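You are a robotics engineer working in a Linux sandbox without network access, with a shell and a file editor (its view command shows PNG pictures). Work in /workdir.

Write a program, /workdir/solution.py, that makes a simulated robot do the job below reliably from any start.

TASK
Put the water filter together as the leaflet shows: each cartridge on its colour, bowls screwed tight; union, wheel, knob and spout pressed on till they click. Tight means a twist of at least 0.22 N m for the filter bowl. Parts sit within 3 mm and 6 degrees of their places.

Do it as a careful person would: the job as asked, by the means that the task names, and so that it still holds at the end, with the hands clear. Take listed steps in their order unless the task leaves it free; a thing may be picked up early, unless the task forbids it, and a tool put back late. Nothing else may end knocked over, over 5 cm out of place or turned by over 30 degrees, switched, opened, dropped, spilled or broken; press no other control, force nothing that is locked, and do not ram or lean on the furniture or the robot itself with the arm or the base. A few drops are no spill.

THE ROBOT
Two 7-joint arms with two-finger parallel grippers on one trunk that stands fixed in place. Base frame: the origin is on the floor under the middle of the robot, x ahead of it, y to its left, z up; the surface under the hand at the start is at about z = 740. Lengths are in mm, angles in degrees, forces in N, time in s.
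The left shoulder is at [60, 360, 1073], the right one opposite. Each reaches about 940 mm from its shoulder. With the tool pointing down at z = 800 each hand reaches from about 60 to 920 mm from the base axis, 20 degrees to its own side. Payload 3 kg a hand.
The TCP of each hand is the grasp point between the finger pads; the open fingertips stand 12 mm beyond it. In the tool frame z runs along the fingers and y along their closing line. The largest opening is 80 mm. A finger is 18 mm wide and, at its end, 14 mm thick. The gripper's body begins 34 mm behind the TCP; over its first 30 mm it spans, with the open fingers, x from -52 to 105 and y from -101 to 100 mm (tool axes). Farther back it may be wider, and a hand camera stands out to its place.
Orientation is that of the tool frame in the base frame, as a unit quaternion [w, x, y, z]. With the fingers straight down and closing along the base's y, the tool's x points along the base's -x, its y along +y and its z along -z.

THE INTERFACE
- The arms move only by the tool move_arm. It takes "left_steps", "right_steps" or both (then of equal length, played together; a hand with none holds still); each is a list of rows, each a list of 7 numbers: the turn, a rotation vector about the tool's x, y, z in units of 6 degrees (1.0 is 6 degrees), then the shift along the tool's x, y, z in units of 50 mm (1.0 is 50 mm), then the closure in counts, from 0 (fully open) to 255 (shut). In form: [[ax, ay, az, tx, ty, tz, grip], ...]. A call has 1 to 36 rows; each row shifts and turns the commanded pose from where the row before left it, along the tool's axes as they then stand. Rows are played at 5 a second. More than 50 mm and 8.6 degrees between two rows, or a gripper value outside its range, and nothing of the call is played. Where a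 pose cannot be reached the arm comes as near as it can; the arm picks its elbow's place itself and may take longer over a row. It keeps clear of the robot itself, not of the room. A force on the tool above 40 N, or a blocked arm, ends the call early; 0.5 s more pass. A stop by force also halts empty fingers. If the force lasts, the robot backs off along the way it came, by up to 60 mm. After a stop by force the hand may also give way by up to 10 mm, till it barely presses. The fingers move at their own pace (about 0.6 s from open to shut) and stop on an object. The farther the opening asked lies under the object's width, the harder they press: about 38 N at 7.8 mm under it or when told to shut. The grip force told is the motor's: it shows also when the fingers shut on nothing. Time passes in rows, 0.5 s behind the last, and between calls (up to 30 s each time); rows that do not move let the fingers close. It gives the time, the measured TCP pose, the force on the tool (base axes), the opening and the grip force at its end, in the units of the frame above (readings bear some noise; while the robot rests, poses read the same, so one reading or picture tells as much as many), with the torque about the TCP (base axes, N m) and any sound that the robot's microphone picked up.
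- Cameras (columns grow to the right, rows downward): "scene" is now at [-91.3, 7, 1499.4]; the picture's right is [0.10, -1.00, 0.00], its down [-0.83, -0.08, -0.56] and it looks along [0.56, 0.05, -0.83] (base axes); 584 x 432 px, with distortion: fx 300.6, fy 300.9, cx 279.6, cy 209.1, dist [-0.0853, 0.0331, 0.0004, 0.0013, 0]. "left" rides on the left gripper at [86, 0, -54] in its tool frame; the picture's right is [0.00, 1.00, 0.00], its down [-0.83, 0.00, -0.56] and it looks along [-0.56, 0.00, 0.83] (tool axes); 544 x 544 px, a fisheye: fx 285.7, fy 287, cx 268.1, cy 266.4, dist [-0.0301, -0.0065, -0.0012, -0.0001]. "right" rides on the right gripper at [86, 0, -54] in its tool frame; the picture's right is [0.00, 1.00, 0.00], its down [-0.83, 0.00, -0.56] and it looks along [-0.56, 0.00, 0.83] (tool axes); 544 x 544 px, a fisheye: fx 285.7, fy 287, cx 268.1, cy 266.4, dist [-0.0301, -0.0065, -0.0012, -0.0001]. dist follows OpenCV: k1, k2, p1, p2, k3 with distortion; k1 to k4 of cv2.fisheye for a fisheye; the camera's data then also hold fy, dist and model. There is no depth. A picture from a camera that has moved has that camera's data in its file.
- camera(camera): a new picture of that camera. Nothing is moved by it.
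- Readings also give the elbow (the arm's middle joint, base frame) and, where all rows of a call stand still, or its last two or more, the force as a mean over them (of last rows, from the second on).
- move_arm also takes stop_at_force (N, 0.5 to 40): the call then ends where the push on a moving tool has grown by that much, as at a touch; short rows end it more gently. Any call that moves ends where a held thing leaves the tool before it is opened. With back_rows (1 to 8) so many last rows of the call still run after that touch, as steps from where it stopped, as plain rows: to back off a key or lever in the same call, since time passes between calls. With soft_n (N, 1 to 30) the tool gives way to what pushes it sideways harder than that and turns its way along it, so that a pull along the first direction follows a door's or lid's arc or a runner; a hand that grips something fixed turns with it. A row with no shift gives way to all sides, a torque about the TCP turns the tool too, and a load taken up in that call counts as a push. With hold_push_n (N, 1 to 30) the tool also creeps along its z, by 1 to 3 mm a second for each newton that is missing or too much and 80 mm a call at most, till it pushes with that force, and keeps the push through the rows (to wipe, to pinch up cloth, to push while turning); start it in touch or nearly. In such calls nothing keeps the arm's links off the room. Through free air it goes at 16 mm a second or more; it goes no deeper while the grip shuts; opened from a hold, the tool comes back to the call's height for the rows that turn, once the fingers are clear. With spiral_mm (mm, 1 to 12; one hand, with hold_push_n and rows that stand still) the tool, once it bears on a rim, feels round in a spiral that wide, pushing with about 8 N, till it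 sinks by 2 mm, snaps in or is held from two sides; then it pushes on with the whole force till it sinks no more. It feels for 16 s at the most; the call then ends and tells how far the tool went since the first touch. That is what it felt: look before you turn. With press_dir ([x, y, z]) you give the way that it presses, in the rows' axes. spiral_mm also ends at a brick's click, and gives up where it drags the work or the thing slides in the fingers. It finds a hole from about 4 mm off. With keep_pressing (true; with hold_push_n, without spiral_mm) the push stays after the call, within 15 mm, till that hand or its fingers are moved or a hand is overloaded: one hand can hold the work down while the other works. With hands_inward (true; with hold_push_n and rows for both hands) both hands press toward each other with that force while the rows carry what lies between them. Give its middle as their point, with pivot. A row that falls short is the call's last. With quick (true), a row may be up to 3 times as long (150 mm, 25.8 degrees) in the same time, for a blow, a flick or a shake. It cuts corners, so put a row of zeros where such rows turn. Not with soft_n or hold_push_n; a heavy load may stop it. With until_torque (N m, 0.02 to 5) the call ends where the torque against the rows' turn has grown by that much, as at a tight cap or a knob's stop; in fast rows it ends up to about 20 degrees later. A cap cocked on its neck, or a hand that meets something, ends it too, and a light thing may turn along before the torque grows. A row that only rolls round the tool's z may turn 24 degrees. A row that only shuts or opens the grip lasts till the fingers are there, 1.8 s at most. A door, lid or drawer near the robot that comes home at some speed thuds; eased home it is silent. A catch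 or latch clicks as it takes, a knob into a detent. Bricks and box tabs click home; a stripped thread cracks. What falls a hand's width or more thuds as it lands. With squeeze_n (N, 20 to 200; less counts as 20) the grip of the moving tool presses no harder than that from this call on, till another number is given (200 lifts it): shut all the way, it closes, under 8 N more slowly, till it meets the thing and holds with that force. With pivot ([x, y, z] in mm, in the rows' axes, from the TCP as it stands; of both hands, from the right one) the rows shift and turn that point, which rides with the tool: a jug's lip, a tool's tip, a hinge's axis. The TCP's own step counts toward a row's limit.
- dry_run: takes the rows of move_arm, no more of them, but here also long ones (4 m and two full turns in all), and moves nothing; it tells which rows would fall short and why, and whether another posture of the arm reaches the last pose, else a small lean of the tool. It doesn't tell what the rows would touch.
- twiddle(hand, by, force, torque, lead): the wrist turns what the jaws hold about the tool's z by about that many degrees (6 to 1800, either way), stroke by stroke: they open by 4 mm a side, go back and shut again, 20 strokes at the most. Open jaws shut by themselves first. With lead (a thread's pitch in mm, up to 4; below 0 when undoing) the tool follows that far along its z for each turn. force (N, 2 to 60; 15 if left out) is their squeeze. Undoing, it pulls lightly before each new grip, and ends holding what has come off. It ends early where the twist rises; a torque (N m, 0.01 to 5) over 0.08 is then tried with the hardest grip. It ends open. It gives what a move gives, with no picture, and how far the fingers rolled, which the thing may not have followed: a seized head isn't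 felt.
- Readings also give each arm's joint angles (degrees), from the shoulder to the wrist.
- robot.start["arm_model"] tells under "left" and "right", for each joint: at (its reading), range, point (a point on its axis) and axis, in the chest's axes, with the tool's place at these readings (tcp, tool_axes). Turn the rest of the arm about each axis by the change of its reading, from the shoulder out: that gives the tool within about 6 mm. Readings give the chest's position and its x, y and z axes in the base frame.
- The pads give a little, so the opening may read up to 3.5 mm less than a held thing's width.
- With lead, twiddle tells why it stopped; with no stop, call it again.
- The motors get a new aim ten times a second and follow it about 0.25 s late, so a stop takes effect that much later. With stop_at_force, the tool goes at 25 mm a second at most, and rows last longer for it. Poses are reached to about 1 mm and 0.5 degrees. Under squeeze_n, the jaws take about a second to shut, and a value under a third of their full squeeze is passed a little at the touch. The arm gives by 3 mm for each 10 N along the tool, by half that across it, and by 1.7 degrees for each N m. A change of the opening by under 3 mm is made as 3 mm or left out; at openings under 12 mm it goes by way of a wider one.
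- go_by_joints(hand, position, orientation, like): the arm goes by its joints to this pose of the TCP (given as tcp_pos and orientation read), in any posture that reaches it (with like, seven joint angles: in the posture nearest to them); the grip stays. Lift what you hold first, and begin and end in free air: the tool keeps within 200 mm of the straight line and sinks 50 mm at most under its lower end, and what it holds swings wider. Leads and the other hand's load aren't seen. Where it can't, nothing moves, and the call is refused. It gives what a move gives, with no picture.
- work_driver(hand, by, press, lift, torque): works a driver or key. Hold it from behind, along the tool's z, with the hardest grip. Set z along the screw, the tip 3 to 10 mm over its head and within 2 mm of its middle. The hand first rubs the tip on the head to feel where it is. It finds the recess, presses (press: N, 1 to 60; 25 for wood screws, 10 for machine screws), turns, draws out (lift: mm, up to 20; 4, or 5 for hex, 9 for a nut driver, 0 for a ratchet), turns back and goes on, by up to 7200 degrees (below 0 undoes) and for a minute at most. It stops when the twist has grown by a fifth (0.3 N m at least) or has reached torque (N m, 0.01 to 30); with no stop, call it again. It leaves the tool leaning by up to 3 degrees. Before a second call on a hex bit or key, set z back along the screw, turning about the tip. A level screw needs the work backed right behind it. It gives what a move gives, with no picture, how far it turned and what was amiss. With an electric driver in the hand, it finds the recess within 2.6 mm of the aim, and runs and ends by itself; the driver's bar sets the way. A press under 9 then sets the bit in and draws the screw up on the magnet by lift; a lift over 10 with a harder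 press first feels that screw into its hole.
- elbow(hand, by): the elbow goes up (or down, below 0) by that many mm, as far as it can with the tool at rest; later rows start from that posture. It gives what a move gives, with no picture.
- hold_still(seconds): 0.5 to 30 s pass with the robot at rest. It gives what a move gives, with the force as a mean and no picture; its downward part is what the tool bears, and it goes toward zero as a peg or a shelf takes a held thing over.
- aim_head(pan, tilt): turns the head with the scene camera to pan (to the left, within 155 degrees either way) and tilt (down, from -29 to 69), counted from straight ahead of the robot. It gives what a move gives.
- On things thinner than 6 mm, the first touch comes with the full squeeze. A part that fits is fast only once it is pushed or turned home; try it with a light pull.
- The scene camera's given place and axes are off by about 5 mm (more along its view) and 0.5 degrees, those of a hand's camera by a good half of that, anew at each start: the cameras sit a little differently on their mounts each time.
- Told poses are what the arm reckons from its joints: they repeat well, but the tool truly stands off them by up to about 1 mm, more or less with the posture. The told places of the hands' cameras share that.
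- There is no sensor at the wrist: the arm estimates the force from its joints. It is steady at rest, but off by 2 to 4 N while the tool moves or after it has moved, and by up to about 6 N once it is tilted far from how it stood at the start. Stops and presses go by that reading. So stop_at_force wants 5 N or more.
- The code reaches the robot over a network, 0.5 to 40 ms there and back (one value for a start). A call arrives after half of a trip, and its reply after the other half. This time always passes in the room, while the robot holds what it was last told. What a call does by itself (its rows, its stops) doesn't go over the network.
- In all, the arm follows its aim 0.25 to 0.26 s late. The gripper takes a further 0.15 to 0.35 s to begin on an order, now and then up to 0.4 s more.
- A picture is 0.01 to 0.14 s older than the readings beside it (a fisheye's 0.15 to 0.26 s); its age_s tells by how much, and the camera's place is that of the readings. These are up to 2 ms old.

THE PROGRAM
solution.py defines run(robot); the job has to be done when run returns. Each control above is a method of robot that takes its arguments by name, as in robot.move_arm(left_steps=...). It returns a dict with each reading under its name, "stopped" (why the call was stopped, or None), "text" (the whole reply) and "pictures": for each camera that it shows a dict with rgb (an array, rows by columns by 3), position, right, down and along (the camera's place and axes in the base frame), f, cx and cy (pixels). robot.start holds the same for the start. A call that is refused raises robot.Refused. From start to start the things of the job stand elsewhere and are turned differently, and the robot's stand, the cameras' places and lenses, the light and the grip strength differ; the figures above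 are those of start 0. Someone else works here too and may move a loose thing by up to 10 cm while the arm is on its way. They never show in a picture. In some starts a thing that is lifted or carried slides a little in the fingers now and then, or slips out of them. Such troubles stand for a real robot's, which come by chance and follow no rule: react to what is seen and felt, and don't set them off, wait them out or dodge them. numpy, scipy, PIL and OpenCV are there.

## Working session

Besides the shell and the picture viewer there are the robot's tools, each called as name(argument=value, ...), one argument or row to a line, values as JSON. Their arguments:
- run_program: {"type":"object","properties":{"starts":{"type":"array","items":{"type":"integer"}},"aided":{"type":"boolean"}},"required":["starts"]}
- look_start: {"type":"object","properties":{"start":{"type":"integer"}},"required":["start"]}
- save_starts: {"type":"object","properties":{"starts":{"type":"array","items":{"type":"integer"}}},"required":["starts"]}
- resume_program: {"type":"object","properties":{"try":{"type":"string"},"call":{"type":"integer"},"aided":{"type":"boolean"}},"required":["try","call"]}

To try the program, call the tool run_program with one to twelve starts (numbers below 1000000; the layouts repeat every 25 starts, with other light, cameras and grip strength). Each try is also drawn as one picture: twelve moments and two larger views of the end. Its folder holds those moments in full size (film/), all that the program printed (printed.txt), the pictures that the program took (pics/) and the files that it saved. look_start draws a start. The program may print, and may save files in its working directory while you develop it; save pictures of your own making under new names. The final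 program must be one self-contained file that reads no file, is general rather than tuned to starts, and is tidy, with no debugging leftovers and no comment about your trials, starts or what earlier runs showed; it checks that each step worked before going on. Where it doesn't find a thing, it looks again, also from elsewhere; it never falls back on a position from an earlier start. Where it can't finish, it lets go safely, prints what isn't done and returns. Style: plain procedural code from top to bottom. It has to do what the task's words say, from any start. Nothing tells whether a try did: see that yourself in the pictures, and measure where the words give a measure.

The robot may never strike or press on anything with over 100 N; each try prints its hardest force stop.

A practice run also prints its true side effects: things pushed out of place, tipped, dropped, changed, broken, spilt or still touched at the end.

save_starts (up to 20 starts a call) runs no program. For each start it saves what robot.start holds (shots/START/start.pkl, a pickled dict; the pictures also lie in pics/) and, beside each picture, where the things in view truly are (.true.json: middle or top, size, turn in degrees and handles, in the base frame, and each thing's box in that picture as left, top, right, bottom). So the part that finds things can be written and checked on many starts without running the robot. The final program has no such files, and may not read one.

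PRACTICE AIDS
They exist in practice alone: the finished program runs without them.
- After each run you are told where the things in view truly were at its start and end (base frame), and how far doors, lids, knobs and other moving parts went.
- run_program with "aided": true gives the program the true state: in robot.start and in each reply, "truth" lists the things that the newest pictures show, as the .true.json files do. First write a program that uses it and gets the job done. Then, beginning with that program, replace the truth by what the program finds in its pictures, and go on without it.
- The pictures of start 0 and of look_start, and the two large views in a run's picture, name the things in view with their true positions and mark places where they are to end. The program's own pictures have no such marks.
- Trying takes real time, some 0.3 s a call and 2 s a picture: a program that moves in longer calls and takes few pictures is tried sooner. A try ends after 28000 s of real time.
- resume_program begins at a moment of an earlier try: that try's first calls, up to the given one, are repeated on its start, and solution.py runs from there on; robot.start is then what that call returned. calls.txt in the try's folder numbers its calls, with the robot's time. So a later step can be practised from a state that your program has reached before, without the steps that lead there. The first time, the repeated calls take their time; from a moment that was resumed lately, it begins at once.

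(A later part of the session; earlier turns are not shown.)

```bash
cd /workdir; cat src/80_handle.py
```

```text
# ---------------------------------------------------------------------------
# Taking a part, keeping track of it in the fingers, and putting it down.
# ---------------------------------------------------------------------------

def way_out(tool):
    """Upward, but square to the fingers' closing line."""
    return unit(Z - tool[2, 1] * tool[:3, 1])


def set_jaws(cell, hand, width):
    cell["opening"][hand] = min(width, 80)
    follow(cell, hand, [tool_of(cell, hand)], rest=1)


def feel_to(cell, hand, goal, force, pace=2.5):
    """A straight move that ends early at a touch; tells what stopped it, if anything."""
    return follow(cell, hand, in_reach(cell, hand, line(tool_of(cell, hand), goal, pace)), stop_at_force=force)


def back_off(cell, hand, distance=30, rest=0):
    tool = tool_of(cell, hand)
    follow(cell, hand, in_reach(cell, hand, line(tool, shifted(tool, distance * way_out(tool)), 8)), rest)


def holds(cell, hand):
    load = cell["held"][hand]
    return load is not None and bool(abs(cell["reading"][hand + "_width"] - load["width"]) < min(4.5, 0.55 * load["width"]))


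def regain(cell, hand):
    """Tells whether anything is left in the fingers. A part that they now hold at another width has slid down in them."""
    load = cell["held"][hand]
    if load is not None and not holds(cell, hand):
        cell["unsure"] = True
        set_jaws(cell, hand, 0)
        note(" regain", cell["reading"][hand + "_width"])  #DEBUG
        if cell["reading"][hand + "_width"] > 2.5:
            load.update(width=cell["reading"][hand + "_width"], grasp=inverse(tool_of(cell, hand)) @ shifted(load_pose(cell, hand), -25 * Z))
    return holds(cell, hand)


def load_pose(cell, hand):
    return tool_of(cell, hand) @ cell["held"][hand]["grasp"]


def load_of(cell, hand):
    return {"kind": cell["held"][hand]["kind"], "pose": load_pose(cell, hand)}


def grasp(cell, hand, kind, pose, grip, width):
    """Shuts the fingers on a part at this pose; tells whether they hold it."""
    set_jaws(cell, hand, 0)
    landing = (inverse(tool_of(cell, hand)) @ pose @ grip)[:3, 3] * [1, 0, kind != "seal"]
    cell["held"][hand] = {"kind": kind, "grasp": shifted(inverse(grip), landing), "width": width}
    note(" shut", cell["reading"][hand + "_width"], cell["reading"][hand + "_grasp_force"], "of", width)  #DEBUG
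    if not holds(cell, hand):
        cell["held"][hand] = None
    return holds(cell, hand)


def take(cell, move, views):
    """Looks at the part once more from right above and takes hold of it; tells whether the hand has it."""
    hand, thing, width = move["hand"], move["thing"], move["width"]
    kind, grip = thing["kind"], move["from"] @ move["grip"]
    cell["opening"][hand] = min(80, width + move["gap"])
    view = view_from(cell, hand, grip)
    if not (in_line(cell, hand, grip) and passable(cell, hand, line(tool_of(cell, hand), grip))):
        cell["missed"] += [(hand, grip)] * 5
        return False
    found = settle(thing, [*views, view], cell["things"], 0.4)
    correction = found["pose"] @ inverse(thing["pose"])
    painted = paint_match(SHAPES[kind], found["pose"], [view], bodies(other for other in cell["things"] if other is not thing))
    note(" pregrasp", check(cell, found), "moved", middle_of(found) - middle_of(thing), "paint", round(painted, 2), round(found["painted"], 2))  #DEBUG
    snap([view], [found], "pregrasp")  #DEBUG
    if painted < 0.4 * found["painted"] and not thing.get("doubted"):
        thing["doubted"] = True
        return False
    thing.update(found)
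    grip, cell["stops"] = correction @ grip, [correction @ move["from"]]
    above = shifted(grip, 20 * way_out(grip))
    path = line(tool_of(cell, hand), above, 5) + line(above, shifted(grip, -1.5 * Z * (kind == "seal")), 2.5)
    follow(cell, hand, path, stop_at_force=14 if kind == "seal" else 8)
    short = tool_of(cell, hand)[2, 3] - grip[2, 3]
    note(" down", tool_of(cell, hand)[:3, 3] - grip[:3, 3], cell["reading"]["stopped"] and cell["reading"]["stopped"][:60])  #DEBUG
    if short > (1.7 if kind == "seal" else 3) or not grasp(cell, hand, kind, cell["stops"][0], move["grip"], width):
        cell["missed"].append((hand, grip))
        thing["misses"] = thing.get("misses", 0) + 1
        set_jaws(cell, hand, width + move["gap"])
        back_off(cell, hand)
        return False
    forget(cell, thing)
    return True


def watch_load(cell, hand, pose):
    """Brings the other hand's camera to where it will see the load at this pose from the side; tells whether it could."""
    other, load = OTHER[hand], cell["held"][hand]
    tool, foot = pose @ inverse(load["grasp"]), apply(pose, [0, 0, 10])
    ways = np.array(list(itertools.product(range(0, 360, 15), (0, -12, -24), (250, 290, 340, 400, 480))))
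    poses = np.array([tool_pose(foot, yaw, tilt) @ pose_of(-CAMERA - distance * turn(Y * -42) @ Z) for yaw, tilt, distance in ways])
    across = np.linalg.norm(np.cross(unit(poses[:, :3] @ [*CAMERA, 1] - foot), unit(apply(tool, CAMERA) - foot)), axis=1)
    costs = ways[:, 2] / (50 * across + 1) + viewing_costs(cell, other, poses)
    arm = cKDTree(np.vstack(arm_skins(cell, hand, line(shifted(tool, -35 * Z), at_least(tool_of(cell, hand), tool[2, 3] + 30), 25))))
    costs[near_arm(cell, other, poses, arm)] = np.inf
    skin = skin_of({"kind": load["kind"], "pose": pose})
    points = RANDOM.permutation(skin[skin[:, 2] < foot[2] + 30])[:40]
    points, hiding = np.vstack([points, points[:20] - 25 * Z]), [(hand_shape(load["width"]), tool), *bodies(cell["things"][1:])]
    for k in np.flatnonzero(costs < costs.min() + 12):
        costs[k] += 12 * hidden_share(poses[k], points, hiding)
    for k in np.argsort(costs)[:12]:
        if np.isfinite(costs[k]) and not near_arm(cell, other, route(cell, other, poses[k]), arm).any():
            note(" watch", ways[k], costs[k], across[k], hidden_share(poses[k], points, hiding))  #DEBUG
            cell["opening"][other] = 80
            return take_route(cell, other, poses[k])
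    note(" no watch", costs.min())  #DEBUG
    return False


def side_view(cell, hand):
    """The other hand's picture, with its pose corrected so that the base stands where this hand saw it."""
    view, load, base = take_view(cell, OTHER[hand]), cell["held"][hand], cell["base"]["pose"]
    hiding = [(hand_shape(load["width"]), tool_of(cell, hand)), (SHAPES[load["kind"]], load_pose(cell, hand)), *bodies(cell["things"][1:])]
    pose, matched = fit_pose(SHAPES["base"], base, [view], freedoms((1, 1, 1), (0, 0, 0.2)), hiding)
    note("  side", (pose - base)[:3, 3], round(matched, 2))  #DEBUG
    if matched > DOUBTFUL:
        view["pose"] = base @ inverse(pose) @ view["pose"]
    return view


def measure_load(cell, hand, views):
    """Finds how the part lies in the fingers now. The hand's own camera alone can only tell of a large slide."""
    load, tool = cell["held"][hand], tool_of(cell, hand)
    kind, shape, pose = load["kind"], SHAPES[load["kind"]], load_pose(cell, hand)
    others = [(hand_shape(load["width"]), tool), *bodies(cell["things"])]
    level = np.column_stack([np.cross(tool[:3, 1], way_out(tool)), tool[:3, 1], way_out(tool)])
    spin = freedoms(tilt=(0, 0, 2 * (kind in KEYED)), axes=pose[:3, :3]).reshape(-1, 6)
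    near, far = (np.vstack([freedoms(*doubt, level), spin]) for doubt in (((0.8, 0.6, 0.6), (0.6, 1, 0)), ((2.5, 0.6, 2.5), (1, 4, 0))))
    kept = fit_pose(shape, pose, views, near, others)
    slides = [nudged(pose, np.r_[-drop * Z, swing * level[:, 1]], tool[:3, 3]) for drop in (0, 6) for swing in (0, -10, 10)]
    slid = max((fit_pose(shape, guess, views, far, others) for guess in slides), key=lambda fit: fit[1])
    slid = refine_pose(shape, slid[0], views, near, others)
    for fit in (kept, slid): note("  load", (fit[0] - pose)[:3, 3] @ level, turn_vector(fit[0][:3, :3] @ pose[:3, :3].T) @ level, round(fit[1], 2))  #DEBUG
    if slid[1] > kept[1] + (0.04 if len(views) > 1 else 0.25):
        load["grasp"] = inverse(tool) @ slid[0]
    elif len(views) > 1:
        load["grasp"] = inverse(tool) @ kept[0]
    note("  load is", check(cell, {"kind": kind, "pose": load_pose(cell, hand)}), "w", cell["reading"][hand + "_width"])  #DEBUG


def carry_over(cell, hand, pose):
    """Takes the load to a safe height over this pose; gives a picture from there, or None if it didn't get there."""
    tool = pose @ inverse(cell["held"][hand]["grasp"])
    view = view_from(cell, hand, tool)
    return view if holds(cell, hand) and in_line(cell, hand, tool) else None


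def hand_over(cell, move):
    """Passes the load to the other hand in the air; tells whether that one holds it."""
    giver, taker, (grip, width) = move["hand"], OTHER[move["hand"]], move["taken"]
    cell["opening"][taker] = min(80, width + GAP)
    if not (travel(cell, giver, move["meeting"] @ move["grip"])
            and take_route(cell, taker, move["meeting"] @ grip @ pose_of(-APART * Z), rest=4) and holds(cell, giver)):
        return False
    views = [take_view(cell, hand) for hand in SIDE]
    measure_load(cell, giver, views)
    pose, kind = load_pose(cell, giver), cell["held"][giver]["kind"]
    snap(views, [{"kind": kind, "pose": pose}], "meet")  #DEBUG
    taken = not feel_to(cell, taker, pose @ grip, 8, 4) and grasp(cell, taker, kind, pose, grip, width)
    note(" handed", taken, [np.round(cell["reading"][h + "_wrist_force"]) for h in SIDE], [np.round(cell["reading"][h + "_joint angles"]) for h in SIDE])  #DEBUG
    leaver = giver if taken else taker
    cell["held"][leaver] = None
    set_jaws(cell, leaver, (move["width"] if taken else width) + GAP)
    feel_to(cell, leaver, tool_of(cell, leaver) @ pose_of(-APART * Z), 12, 5)
    return taken


def let_go(cell, hand, gap=GAP):
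    """Opens the fingers and draws them away; gives the part as it was left."""
    thing = load_of(cell, hand)
    set_jaws(cell, hand, cell["held"][hand]["width"] + gap)
    cell["held"][hand] = None
    back_off(cell, hand)
    return thing


def put_down(cell, hand, poses):
    """Sets the load down at the first of these poses where nothing is in its way."""
    for pose in poses:
        view = carry_over(cell, hand, pose) if holds(cell, hand) else None
        if view is None:
            continue
        measure_load(cell, hand, [view])
        goal = pose @ inverse(cell["held"][hand]["grasp"])
        if not feel_to(cell, hand, shifted(goal, 8 * Z), 8, 5):
            feel_to(cell, hand, shifted(goal, -25 * Z), 6, 2)
        note(" put down", load_pose(cell, hand)[:3, 3] - pose[:3, 3], cell["reading"][hand + "_width"])  #DEBUG
        if holds(cell, hand) and (load_pose(cell, hand)[2, 3] < pose[2, 3] + 6 or pose is poses[-1]):
            cell["things"].append(let_go(cell, hand))


def unload(cell):
    """Leaves nothing in the hands: a load goes to the stop that it was meant for, or else back to where it was."""
    for hand in SIDE:
        for _ in range(3):
            if regain(cell, hand):
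                put_down(cell, hand, cell["stops"])
        cell["held"][hand] = None


def hover(cell, hand, tool, height):
    """Takes the empty hand from a safe height to a little above a tool pose; tells whether it got there."""
    above = at_least(tool, max(safe_height(cell, hand, [tool]), tool[2, 3] + height))
    return travel(cell, hand, above) and not feel_to(cell, hand, shifted(tool, Z * height), 8, 5)


def nudge(cell, thing):
    """Pushes a part that no grip reaches a little way into the open; tells whether it could."""
    push = plan_nudge(cell, thing)
    note(" nudge", push["cost"], push.get("stroke"))  #DEBUG
    if not np.isfinite(push["cost"]):
        return False
    hand = push["hand"]
    set_jaws(cell, hand, push["width"])
    if hover(cell, hand, push["tool"], 0):
        feel_to(cell, hand, shifted(push["tool"], push["stroke"]), 10, 4)
    pushed = max(0, (tool_of(cell, hand) - push["tool"])[:3, 3] @ unit(push["stroke"]) - 6)
    thing["pose"] = shifted(thing["pose"], pushed * unit(push["stroke"]))
    back_off(cell, hand, 45)
    return pushed > 0
```

```bash
cd /workdir; cat src/85_fit.py
```

```text
# ---------------------------------------------------------------------------
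# Fitting a part to the base.
# ---------------------------------------------------------------------------

CLICKING = ("union", "wheel", "knob", "spout")
TIGHT = 0.3

# How a seal may sit on its neck: home, part of the way down, or cocked with its high side on the rim.
SNAGS = [pose_of(Z * height) for height in (0, 5, 10, 16)]
SNAGS += [pose_of(rotation=turn(Z * yaw)) @ pose_of([aside, 0, height], turn(Y * tilt))
          for aside, height, tilt in ((1.5, 8.5, 15), (2, 13, 27)) for yaw in range(0, 360, 30)]


def seat_of(cell, step):
    return cell["base"]["pose"] @ step["seat"]


def measure_base(cell, views, part):
    """Corrects the base's pose by pictures, in which a part hides some of it; tells whether they show it there."""
    before, doubt, others = cell["base"]["pose"], freedoms((1, 1, 0.5), (0, 0, 0.4)), bodies([*cell["things"][1:], part])
    fits = [refine_pose(SHAPES["base"], before, views, doubt, others)]
    fits += [fit_pose(SHAPES["base"], before, views, scale * doubt, others) for scale in (1, 3)]
    pose, matched = max(fits, key=lambda fit: fit[1] - 0.025 * np.linalg.norm((fit[0] - before)[:2] @ [[70, -70], [0, 0], [0, 0], [1, 1]], axis=0).max())
    note("  base", (pose - cell["base"]["pose"])[:3, 3], round(wrap(heading(pose[:3, 0]) - heading(cell["base"]["pose"][:3, 0])), 2), [round(float(f[1]), 2) for f in fits])  #DEBUG
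    if matched > DOUBTFUL:
        place_base(cell, pose)
    return matched > DOUBTFUL


def measure_seat(cell, step, views):
    """Where a part has to go: a disc follows the top of its cartridge, which has some play."""
    seat = seat_of(cell, step)
    if step["kind"] == "disc":
        host = min(cell["fitted"][3:6], key=lambda thing: np.linalg.norm(middle_of(thing) - seat[:3, 3]))
        others = bodies(other for other in cell["things"] if other is not host)
        pose, matched = fit_pose(SHAPES[host["kind"]], host["pose"], views, freedoms((0.7, 0.7, 0), (0.5, 0.5, 0)), others)
        offset = (apply(pose, [0, 0, 85]) - seat[:3, 3]) * [1, 1, 0]
        note("  host", offset, round(matched, 2))  #DEBUG
        if matched > DOUBTFUL and np.linalg.norm(offset) < 4:
            seat = shifted(seat, offset)
    return seat


def height_over(cell, hand, seat):
    return load_pose(cell, hand)[2, 3] - seat[2, 3]


def downward(cell, hand):
    return (tool_of(cell, hand)[:3, :3].T @ -Z).tolist()


def insert(cell, hand, step, spin):
    """Brings the load over its seat and lowers it in, feeling round for it where it misses; gives the seat or None."""
    kind, (entry, release) = step["kind"], ENTRIES[step["kind"]]
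    above = carry_over(cell, hand, seat_of(cell, step) @ spin)
    if above is None or not measure_base(cell, [above], load_of(cell, hand)):
        return None
    watched = watch_load(cell, hand, shifted(seat_of(cell, step) @ spin, Z * (entry + 7)))
    for attempt in range(4):
        seat = measure_seat(cell, step, [above]) @ spin
        goal = seat @ inverse(cell["held"][hand]["grasp"])
        over = shifted(goal, Z * max(entry + 7, tool_of(cell, hand)[2, 3] - goal[2, 3] - 10))
        path = line(tool_of(cell, hand), over, 5) + line(over, shifted(goal, Z * (entry + 7)), 5)
        blocked = follow(cell, hand, in_reach(cell, hand, path), rest=4, stop_at_force=8)
        if blocked:
            note(" blocked", height_over(cell, hand, seat), blocked[:70])  #DEBUG
            back_off(cell, hand, 12, rest=4)
        views = [take_view(cell, hand)]
        if not (holds(cell, hand) and measure_base(cell, views, load_of(cell, hand))):
            return None
        views += [side_view(cell, hand)] if watched else []
        measure_load(cell, hand, views)
        snap(views, [{"kind": kind, "pose": load_pose(cell, hand)}, cell["base"]], "hover")  #DEBUG
        if blocked:
            continue
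        seat = measure_seat(cell, step, views) @ spin
        goal = seat @ inverse(cell["held"][hand]["grasp"])
        over = shifted(goal, Z * (entry + 4))
        path = line(tool_of(cell, hand), over, 2) + line(over, shifted(goal, Z * (15 if kind == "seal" else -4)), 1.5 if kind == "seal" else 2)
        cell["clicks"] = 0
        if spoil_mode(step) == "offset": DEBUG["spoilt"].add(step["name"]); off = turn(Z * np.random.default_rng().uniform(0, 360)) @ X * np.random.default_rng().uniform(2, 4); note("SPOIL offset", off); path = [shifted(p, off) for p in path]  #DEBUG
        follow(cell, hand, path, stop_at_force=5 if kind == "seal" else 8)
        note(" insert", load_pose(cell, hand)[:3, 3] - seat[:3, 3], cell["reading"][hand + "_wrist_force"], cell["clicks"])  #DEBUG
        if release < height_over(cell, hand, seat) < entry - 3:
            feel_to(cell, hand, shifted(goal, -8 * Z), 18)
            note(" harder", load_pose(cell, hand)[:3, 3] - seat[:3, 3])  #DEBUG
        elif release < height_over(cell, hand, seat) and attempt > 0:
            follow(cell, hand, [tool_of(cell, hand)], rest=4, hold_push_n=10, spiral_mm=4, press_dir=downward(cell, hand))
            note(" spiral", load_pose(cell, hand)[:3, 3] - seat[:3, 3], cell["reading"]["stopped"])  #DEBUG
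        if not holds(cell, hand):
            return None
        if height_over(cell, hand, seat) <= release:
            return seat
        back_off(cell, hand, max(4, entry + 7 - height_over(cell, hand, seat)))
    return None


def pressing_pose(cell, hand, kind, pose, along=None):
    """The tool pose in which the fingertips bear on a part, if need be with their closing line along a direction."""
    grips, widths, leans, _ = grips_of(PRESSES[kind])
    tools = pose @ grips
    costs = (leans[:, None] / 10) ** 2 + np.abs(tools[..., :3, :3] - tool_of(cell, hand)[:3, :3]).max((2, 3))
    if along is not None:
        costs += 12 * (1 - (tools[..., :3, 1] @ unit(along)) ** 2)
    costs = tool_costs(cell, tools, costs, widths, relief_of(cell), 0)[hand]
    return tools.reshape(-1, 4, 4)[costs.argmin()] if np.isfinite(costs.min()) else None


def press(cell, hand, kind, seat, force):
    """Presses a part home with the tips of the shut fingers; gives how far above its seat they left it."""
    tool = pressing_pose(cell, hand, kind, seat)
    if tool is None:
        return np.inf
    set_jaws(cell, hand, 0)
    if hover(cell, hand, tool, ENTRIES[kind][1] + 6):
        feel_to(cell, hand, shifted(tool, -18 * Z), force, 1.5)
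    height = tool_of(cell, hand)[2, 3] - tool[2, 3]
    note(" press", tool_of(cell, hand)[:3, 3] - tool[:3, 3], cell["reading"][hand + "_wrist_force"], cell["clicks"])  #DEBUG
    back_off(cell, hand, 35)
    return height


def work_seal_down(cell, hand, seat, seal, snagged):
    """Pushes a seal down its neck with a fingertip on either side, circling a little; gives how high it is left.

    Where its high side lies over the rim, one fingertip first comes down on that and draws it outward."""
    cocked = tilt_of(seal["pose"]) > 5
    low_side = unit((seal["pose"][:3, 2] if cocked else (seal["pose"] - seat)[:3, 3]) * [1, 1, 0])
    tool = pressing_pose(cell, hand, "seal", seat, low_side if cocked or snagged else None)
    if tool is None:
        return np.inf
    set_jaws(cell, hand, PRESSES["seal"][0][1])
    if not (cocked or snagged) or skin_of(seal)[:, 2].max() < seat[2, 3] + 20:
        hover(cell, hand, tool, 21)
    elif hover(cell, hand, shifted(tool, 9 * low_side), 29):
        feel_to(cell, hand, shifted(tool, 9 * low_side + 11 * Z), 6, 2)
        note(" touch", tool_of(cell, hand)[:3, 3] - tool[:3, 3], low_side)  #DEBUG
        follow(cell, hand, line(tool_of(cell, hand), shifted(tool_of(cell, hand), -9 * low_side), 0.7), hold_push_n=10)
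        note(" drag", tool_of(cell, hand)[:3, 3] - tool[:3, 3], cell["reading"][hand + "_wrist_force"])  #DEBUG
    for push in (20, 26, 27):
        middle = tool_of(cell, hand)
        circle = [shifted(middle, turn(Z * angle) @ [1.2, 0, 0]) for angle in range(0, 720, 60)]
        follow(cell, hand, [*circle, middle], hold_push_n=push)
        height = tool_of(cell, hand)[2, 3] - tool[2, 3]
        note(" work", tool_of(cell, hand)[:3, 3] - tool[:3, 3], cell["reading"][hand + "_wrist_force"])  #DEBUG
        if height < 1 or (snagged and push > 20):
            break
    back_off(cell, hand, 40)
    return height


def look_at_fit(cell, hand, step, snags=SNAGS[:1], scale=0.4):
    """The part as a picture from above shows it, looked for at these poses on its seat."""
    set_jaws(cell, hand, max(cell["opening"][hand], 60))
    view = view_from(cell, hand, tool_of(cell, hand))
    measure_base(cell, [view], {"kind": step["kind"], "pose": seat_of(cell, step)})
    guesses = [{"kind": step["kind"], "pose": seat_of(cell, step) @ snag} for snag in snags]
    found = max((settle(guess, [view], cell["things"], scale) for guess in guesses), key=lambda thing: thing["rating"])
    note(" seen", (found["pose"] - seat_of(cell, step))[:3, 3], check(cell, found), misfit_of(cell, step, found)[1])  #DEBUG
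    snap([view], [found], "fit")  #DEBUG
    return found


def misfit_of(cell, step, thing):
    """How far a thing is from a step's seat, in mm and in degrees."""
    seat, pose = seat_of(cell, step), thing["pose"]
    angle = np.linalg.norm(turn_vector(pose[:3, :3] @ seat[:3, :3].T)) if step["kind"] in KEYED else tilt_of(pose)
    return np.linalg.norm(middle_of(thing) - apply(seat, SHAPES[step["kind"]]["middle"])), angle


def sits(cell, step, thing, slack=2.9):
    distance, angle = misfit_of(cell, step, thing)
    return thing["rating"] > DOUBTFUL and distance < slack and angle < 5


def home_seal(cell, hand, step):
    """Works a seal down to the foot of its neck; gives it as last seen, and whether the fingertips felt it home."""
    found, home = look_at_fit(cell, hand, step, SNAGS, 0.6), False
    for attempt in range(6):
        if found["rating"] < DOUBTFUL or (home and sits(cell, step, found)):
            break
        home = work_seal_down(cell, hand, seat_of(cell, step), found, attempt > 0) < 1.3
        found = look_at_fit(cell, hand, step, SNAGS, 0.6)
    return found, home and found["rating"] > DOUBTFUL


def screw_tight(cell, hand, seat):
    """Turns the bowl till its twist has twice risen to the torque asked for; a bowl that binds early is undone again."""
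    park(cell, OTHER[hand])
    slid = tool_of(cell, hand)[2, 3] - load_pose(cell, hand)[2, 3] - GRIPS["bowl"][0][0][2]
    if slid > 1.5:
        bowl = load_pose(cell, hand)
        set_jaws(cell, hand, cell["held"][hand]["width"] + 8)
        feel_to(cell, hand, shifted(tool_of(cell, hand), -slid * Z), 8)
        cell["held"][hand]["grasp"] = inverse(tool_of(cell, hand)) @ bowl
        note(" regrip", slid, cell["reading"]["stopped"])  #DEBUG
    stops = 0
    for _ in range(5):
        stopped = str(command(cell, "twiddle", hand=hand, by=90 if stops else 900, force=30, torque=TIGHT, lead=3)["stopped"])
        note(" twiddle", height_over(cell, hand, seat), [cell["reading"].get(key) for key in ("fingers rolled", "strokes", hand + "_wrist_torque", hand + "_width")])  #DEBUG
        stops += "rose to the torque" in stopped
        if stops == 2 or "nothing" in stopped:
            break
    if stops == 2 and height_over(cell, hand, seat) > 2.5:
        command(cell, "twiddle", hand=hand, by=-720, force=40, torque=2 * TIGHT, lead=-3)
        return False
    return stops == 2


def clicked(cell, height):
    """Whether a part has clicked, or else is right down and has stayed so under a second round of pushing."""
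    return cell["clicks"] > 0 or (cell["refits"] > 0 and height < 3)


def drive_home(cell, hand, step, seat):
    """Pushes or screws home the load, which stands on its seat, and lets go of it; tells whether that made it fast."""
    kind = step["kind"]
    if spoil_mode(step) == "loose": DEBUG["spoilt"].add(step["name"]); note("SPOIL loose"); let_go(cell, hand, GAP if kind == "bowl" else 7); return False  #DEBUG
    if kind in CLICKING and not cell["clicks"]:
        feel_to(cell, hand, shifted(tool_of(cell, hand), -Z * (28 if kind == "spout" else 16)), 27, 1.5)
        note(" push", load_pose(cell, hand)[:3, 3] - seat[:3, 3], cell["reading"][hand + "_wrist_force"], cell["clicks"])  #DEBUG
    fast = screw_tight(cell, hand, seat) if kind == "bowl" else kind not in CLICKING or clicked(cell, height_over(cell, hand, seat))
    let_go(cell, hand, GAP if kind == "bowl" else 7)
    return fast


def finish(cell, hand, step, fast):
    """Does with the fingertips what a part on its seat still needs, and looks at it; tells whether it is home and fast."""
    kind = step["kind"]
    if kind == "strainer":
        height = press(cell, hand, kind, seat_of(cell, step), 10)
        fast = height < 4
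        if height < -3:
            cell["unsure"] = True
            return False
    for _ in range(2):
        if kind in CLICKING and kind in PRESSES and not cell["clicks"]:
            fast = clicked(cell, press(cell, hand, kind, seat_of(cell, step), 32))
    found, fast = home_seal(cell, hand, step) if kind == "seal" else (look_at_fit(cell, hand, step), fast)
    if fast and sits(cell, step, found):
        return True
    cell["things"].append({**found, "fast": fast})
    return False


def on_seat(cell, step, thing):
    """Whether a thing has entered a step's seat, though perhaps not all the way."""
    offset = middle_of(thing) - apply(seat_of(cell, step), SHAPES[step["kind"]]["middle"])
    return (np.linalg.norm(offset[:2]) < 5 and offset[2] < ENTRIES[step["kind"]][1] + 1
            and misfit_of(cell, step, thing)[1] < (36 if step["kind"] == "seal" else 7))


def refit(cell, hand, step, thing, views):
    """Goes on with a part that stands loose on its seat; tells whether it is home and fast now."""
    cell.update(clicks=0, refits=cell["refits"] + 1)
    note(" refit")  #DEBUG
    fast = True
    if step["kind"] in ("bowl", "spout"):
        move = plan_move(cell, [thing], seat_of(cell, step))
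        if not (np.isfinite(move["cost"]) and take(cell, move, views)):
            return False
        hand = move["hand"]
        fast = drive_home(cell, hand, step, seat_of(cell, step))
    forget(cell, thing)
    return finish(cell, hand, step, fast)
```

```bash
cd /workdir; cat src/90_job.py
```

```text
# ---------------------------------------------------------------------------
# The job.
# ---------------------------------------------------------------------------

TRIES, SEARCHES = 20, 6


def refute(cell, thing):
    """Takes note that a thing isn't what it seemed, or can't be got at."""
    thing.pop("fast", None)
    cell["refuted"].append(thing)
    cell["unsure"] = True


def shift_part(cell, step, move):
    """Takes the load to its seat, or names a stop for it on the way there; tells whether it is fitted."""
    hand, thing, seat = move["hand"], move["thing"], seat_of(cell, step)
    cell["vain"] = 0
    back_off(cell, hand)
    spoil_carry(cell, step, hand, move)  #DEBUG
    if "meeting" in move:
        if not hand_over(cell, move):
            return False
        hand, cell["stops"] = OTHER[hand], [pose_of([*middle_of(thing)[:2], skin_of(thing)[:, 2].min()], move["to"][:3, :3])]
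    if not move["seats"]:
        cell["stops"].insert(0, move["to"])
        return False
    entered = insert(cell, hand, step, inverse(seat) @ move["to"]) if holds(cell, hand) else None
    if entered is not None:
        return finish(cell, hand, step, drive_home(cell, hand, step, entered))
    cell["unsure"] = True
    if holds(cell, hand):
        cell["missed"].append((hand, move["to"] @ inverse(cell["held"][hand]["grasp"])))
    return False


def advance(cell, step):
    """Makes one move toward a step; tells whether the step is done. What surprises it calls for a new survey."""
    placed = [thing for thing in cell["things"] if "fast" in thing]
    if cell["unsure"] and not placed:
        cell.update(unsure=not survey(cell), vain=cell["vain"] + 1)
    parts = placed or [thing for thing in cell["things"] if thing["kind"] == step["kind"] and "seat" not in thing]
    if not parts or (cell["unsure"] and not placed):
        cell["unsure"] = True
        return False
    seat = seat_of(cell, step)
    parts = [part for part in parts if np.linalg.norm((middle_of(part) - seat[:3, 3])[:2]) < 35] or parts
    move = plan_move(cell, parts, seat)
    thing = move.get("thing", min(parts, key=lambda part: np.linalg.norm(middle_of(part) - seat[:3, 3])))
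    hand = thing["seen by"] = move.get("hand", "left" if middle_of(thing)[1] > 0 else "right")
    thing["looks"] = thing.get("looks", 0) + 1
    views = inspect(cell, hand, thing) if thing.get("misses", 0) < 3 else []
    if not views:
        refute(cell, thing)
        return False
    if placed:
        measure_base(cell, views, thing)
    if thing.get("fast") and sits(cell, step, thing, 3.5):
        forget(cell, thing)
        return True
    if on_seat(cell, step, thing) and (step["kind"] == "bowl" or cell["refits"] < 2):
        return refit(cell, hand, step, thing, views)
    thing.pop("fast", None)
    move = plan_move(cell, [thing], seat_of(cell, step))
    move = spoil_plan(cell, step, thing, hand, move)  #DEBUG
    if np.isfinite(move["cost"]): note(step["name"], move["hand"], "cost", move["cost"], "lean", angle_between(move["grip"][:3, 2], -Z), "handover" if "meeting" in move else "seat" if move["seats"] else move["to"][:3, 3], "t", cell["reading"]["time_s"], round(time.time() - DEBUG["t0"]))  #DEBUG
    if not np.isfinite(move["cost"]) and not nudge(cell, thing):
        refute(cell, thing)
    return move.get("hand") == hand and take(cell, move, views) and shift_part(cell, step, move)


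def do_step(cell, step):
    """Keeps at a step till it is done, or till its part has been moved or looked for too often; tells whether it is done."""
    cell.update(refits=0, vain=0)
    for _ in range(TRIES):
        try:
            if advance(cell, step):
                return True
        except Exception as trouble:
            import traceback; note("CRASH", traceback.format_exc())  #DEBUG
            print(f"A move with the {step['name']} broke off: {trouble!r}")
            cell["unsure"] = True
        unload(cell)
        if time.time() - DEBUG["t0"] > 3900: break  #DEBUG
        if cell["vain"] >= SEARCHES and cell["unsure"]:
            break
    return False


def run(robot):
    if "arm_model" not in robot.start: robot.start["arm_model"] = pickle.load(open("/workdir/shots/1/start.pkl", "rb"))["arm_model"]  #DEBUG
    cell = {"robot": robot, "reading": dict(robot.start), "arms": arm_models(robot.start), "opening": dict.fromkeys(SIDE, 80),
            "held": dict.fromkeys(SIDE), "mounts": dict.fromkeys(SIDE, UNCALIBRATED), "base": {"seat": np.eye(4)}, "fitted": [],
            "things": [], "refuted": [], "missed": [], "surveys": 0, "unsure": True, "clicks": 0}
    restore(cell); DEBUG["cell"] = cell; DEBUG["truth0"] = list(robot.start.get("truth", []))  #DEBUG
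    if os.path.exists("/workdir/exp.txt"): exec(open("/workdir/exp.txt").read(), globals(), {"cell": cell}); return  #DEBUG
    for step in STEPS:
        if [s["name"] for s in STEPS].index(step["name"]) < len(cell["fitted"]): continue  #DEBUG
        if os.path.exists("/workdir/stop.txt") and step["name"] == open("/workdir/stop.txt").read().strip(): keep(cell); return  #DEBUG
        note("==", step["name"], "call", DEBUG.get("calls")); keep(cell)  #DEBUG
        if not do_step(cell, step):
            break
        cell["fitted"].append({"kind": step["kind"], "seat": step["seat"], "pose": seat_of(cell, step)})
        cell["things"].append(cell["fitted"][-1])
    for hand in SIDE:
        park(cell, hand)
    undone = [step["name"] for step in STEPS[len(cell["fitted"]):]]
    print("Not done: " + ", ".join(undone) if undone else "The filter is assembled.")
    note("END", undone, cell["reading"]["time_s"], round(time.time() - DEBUG["t0"]))  #DEBUG
```

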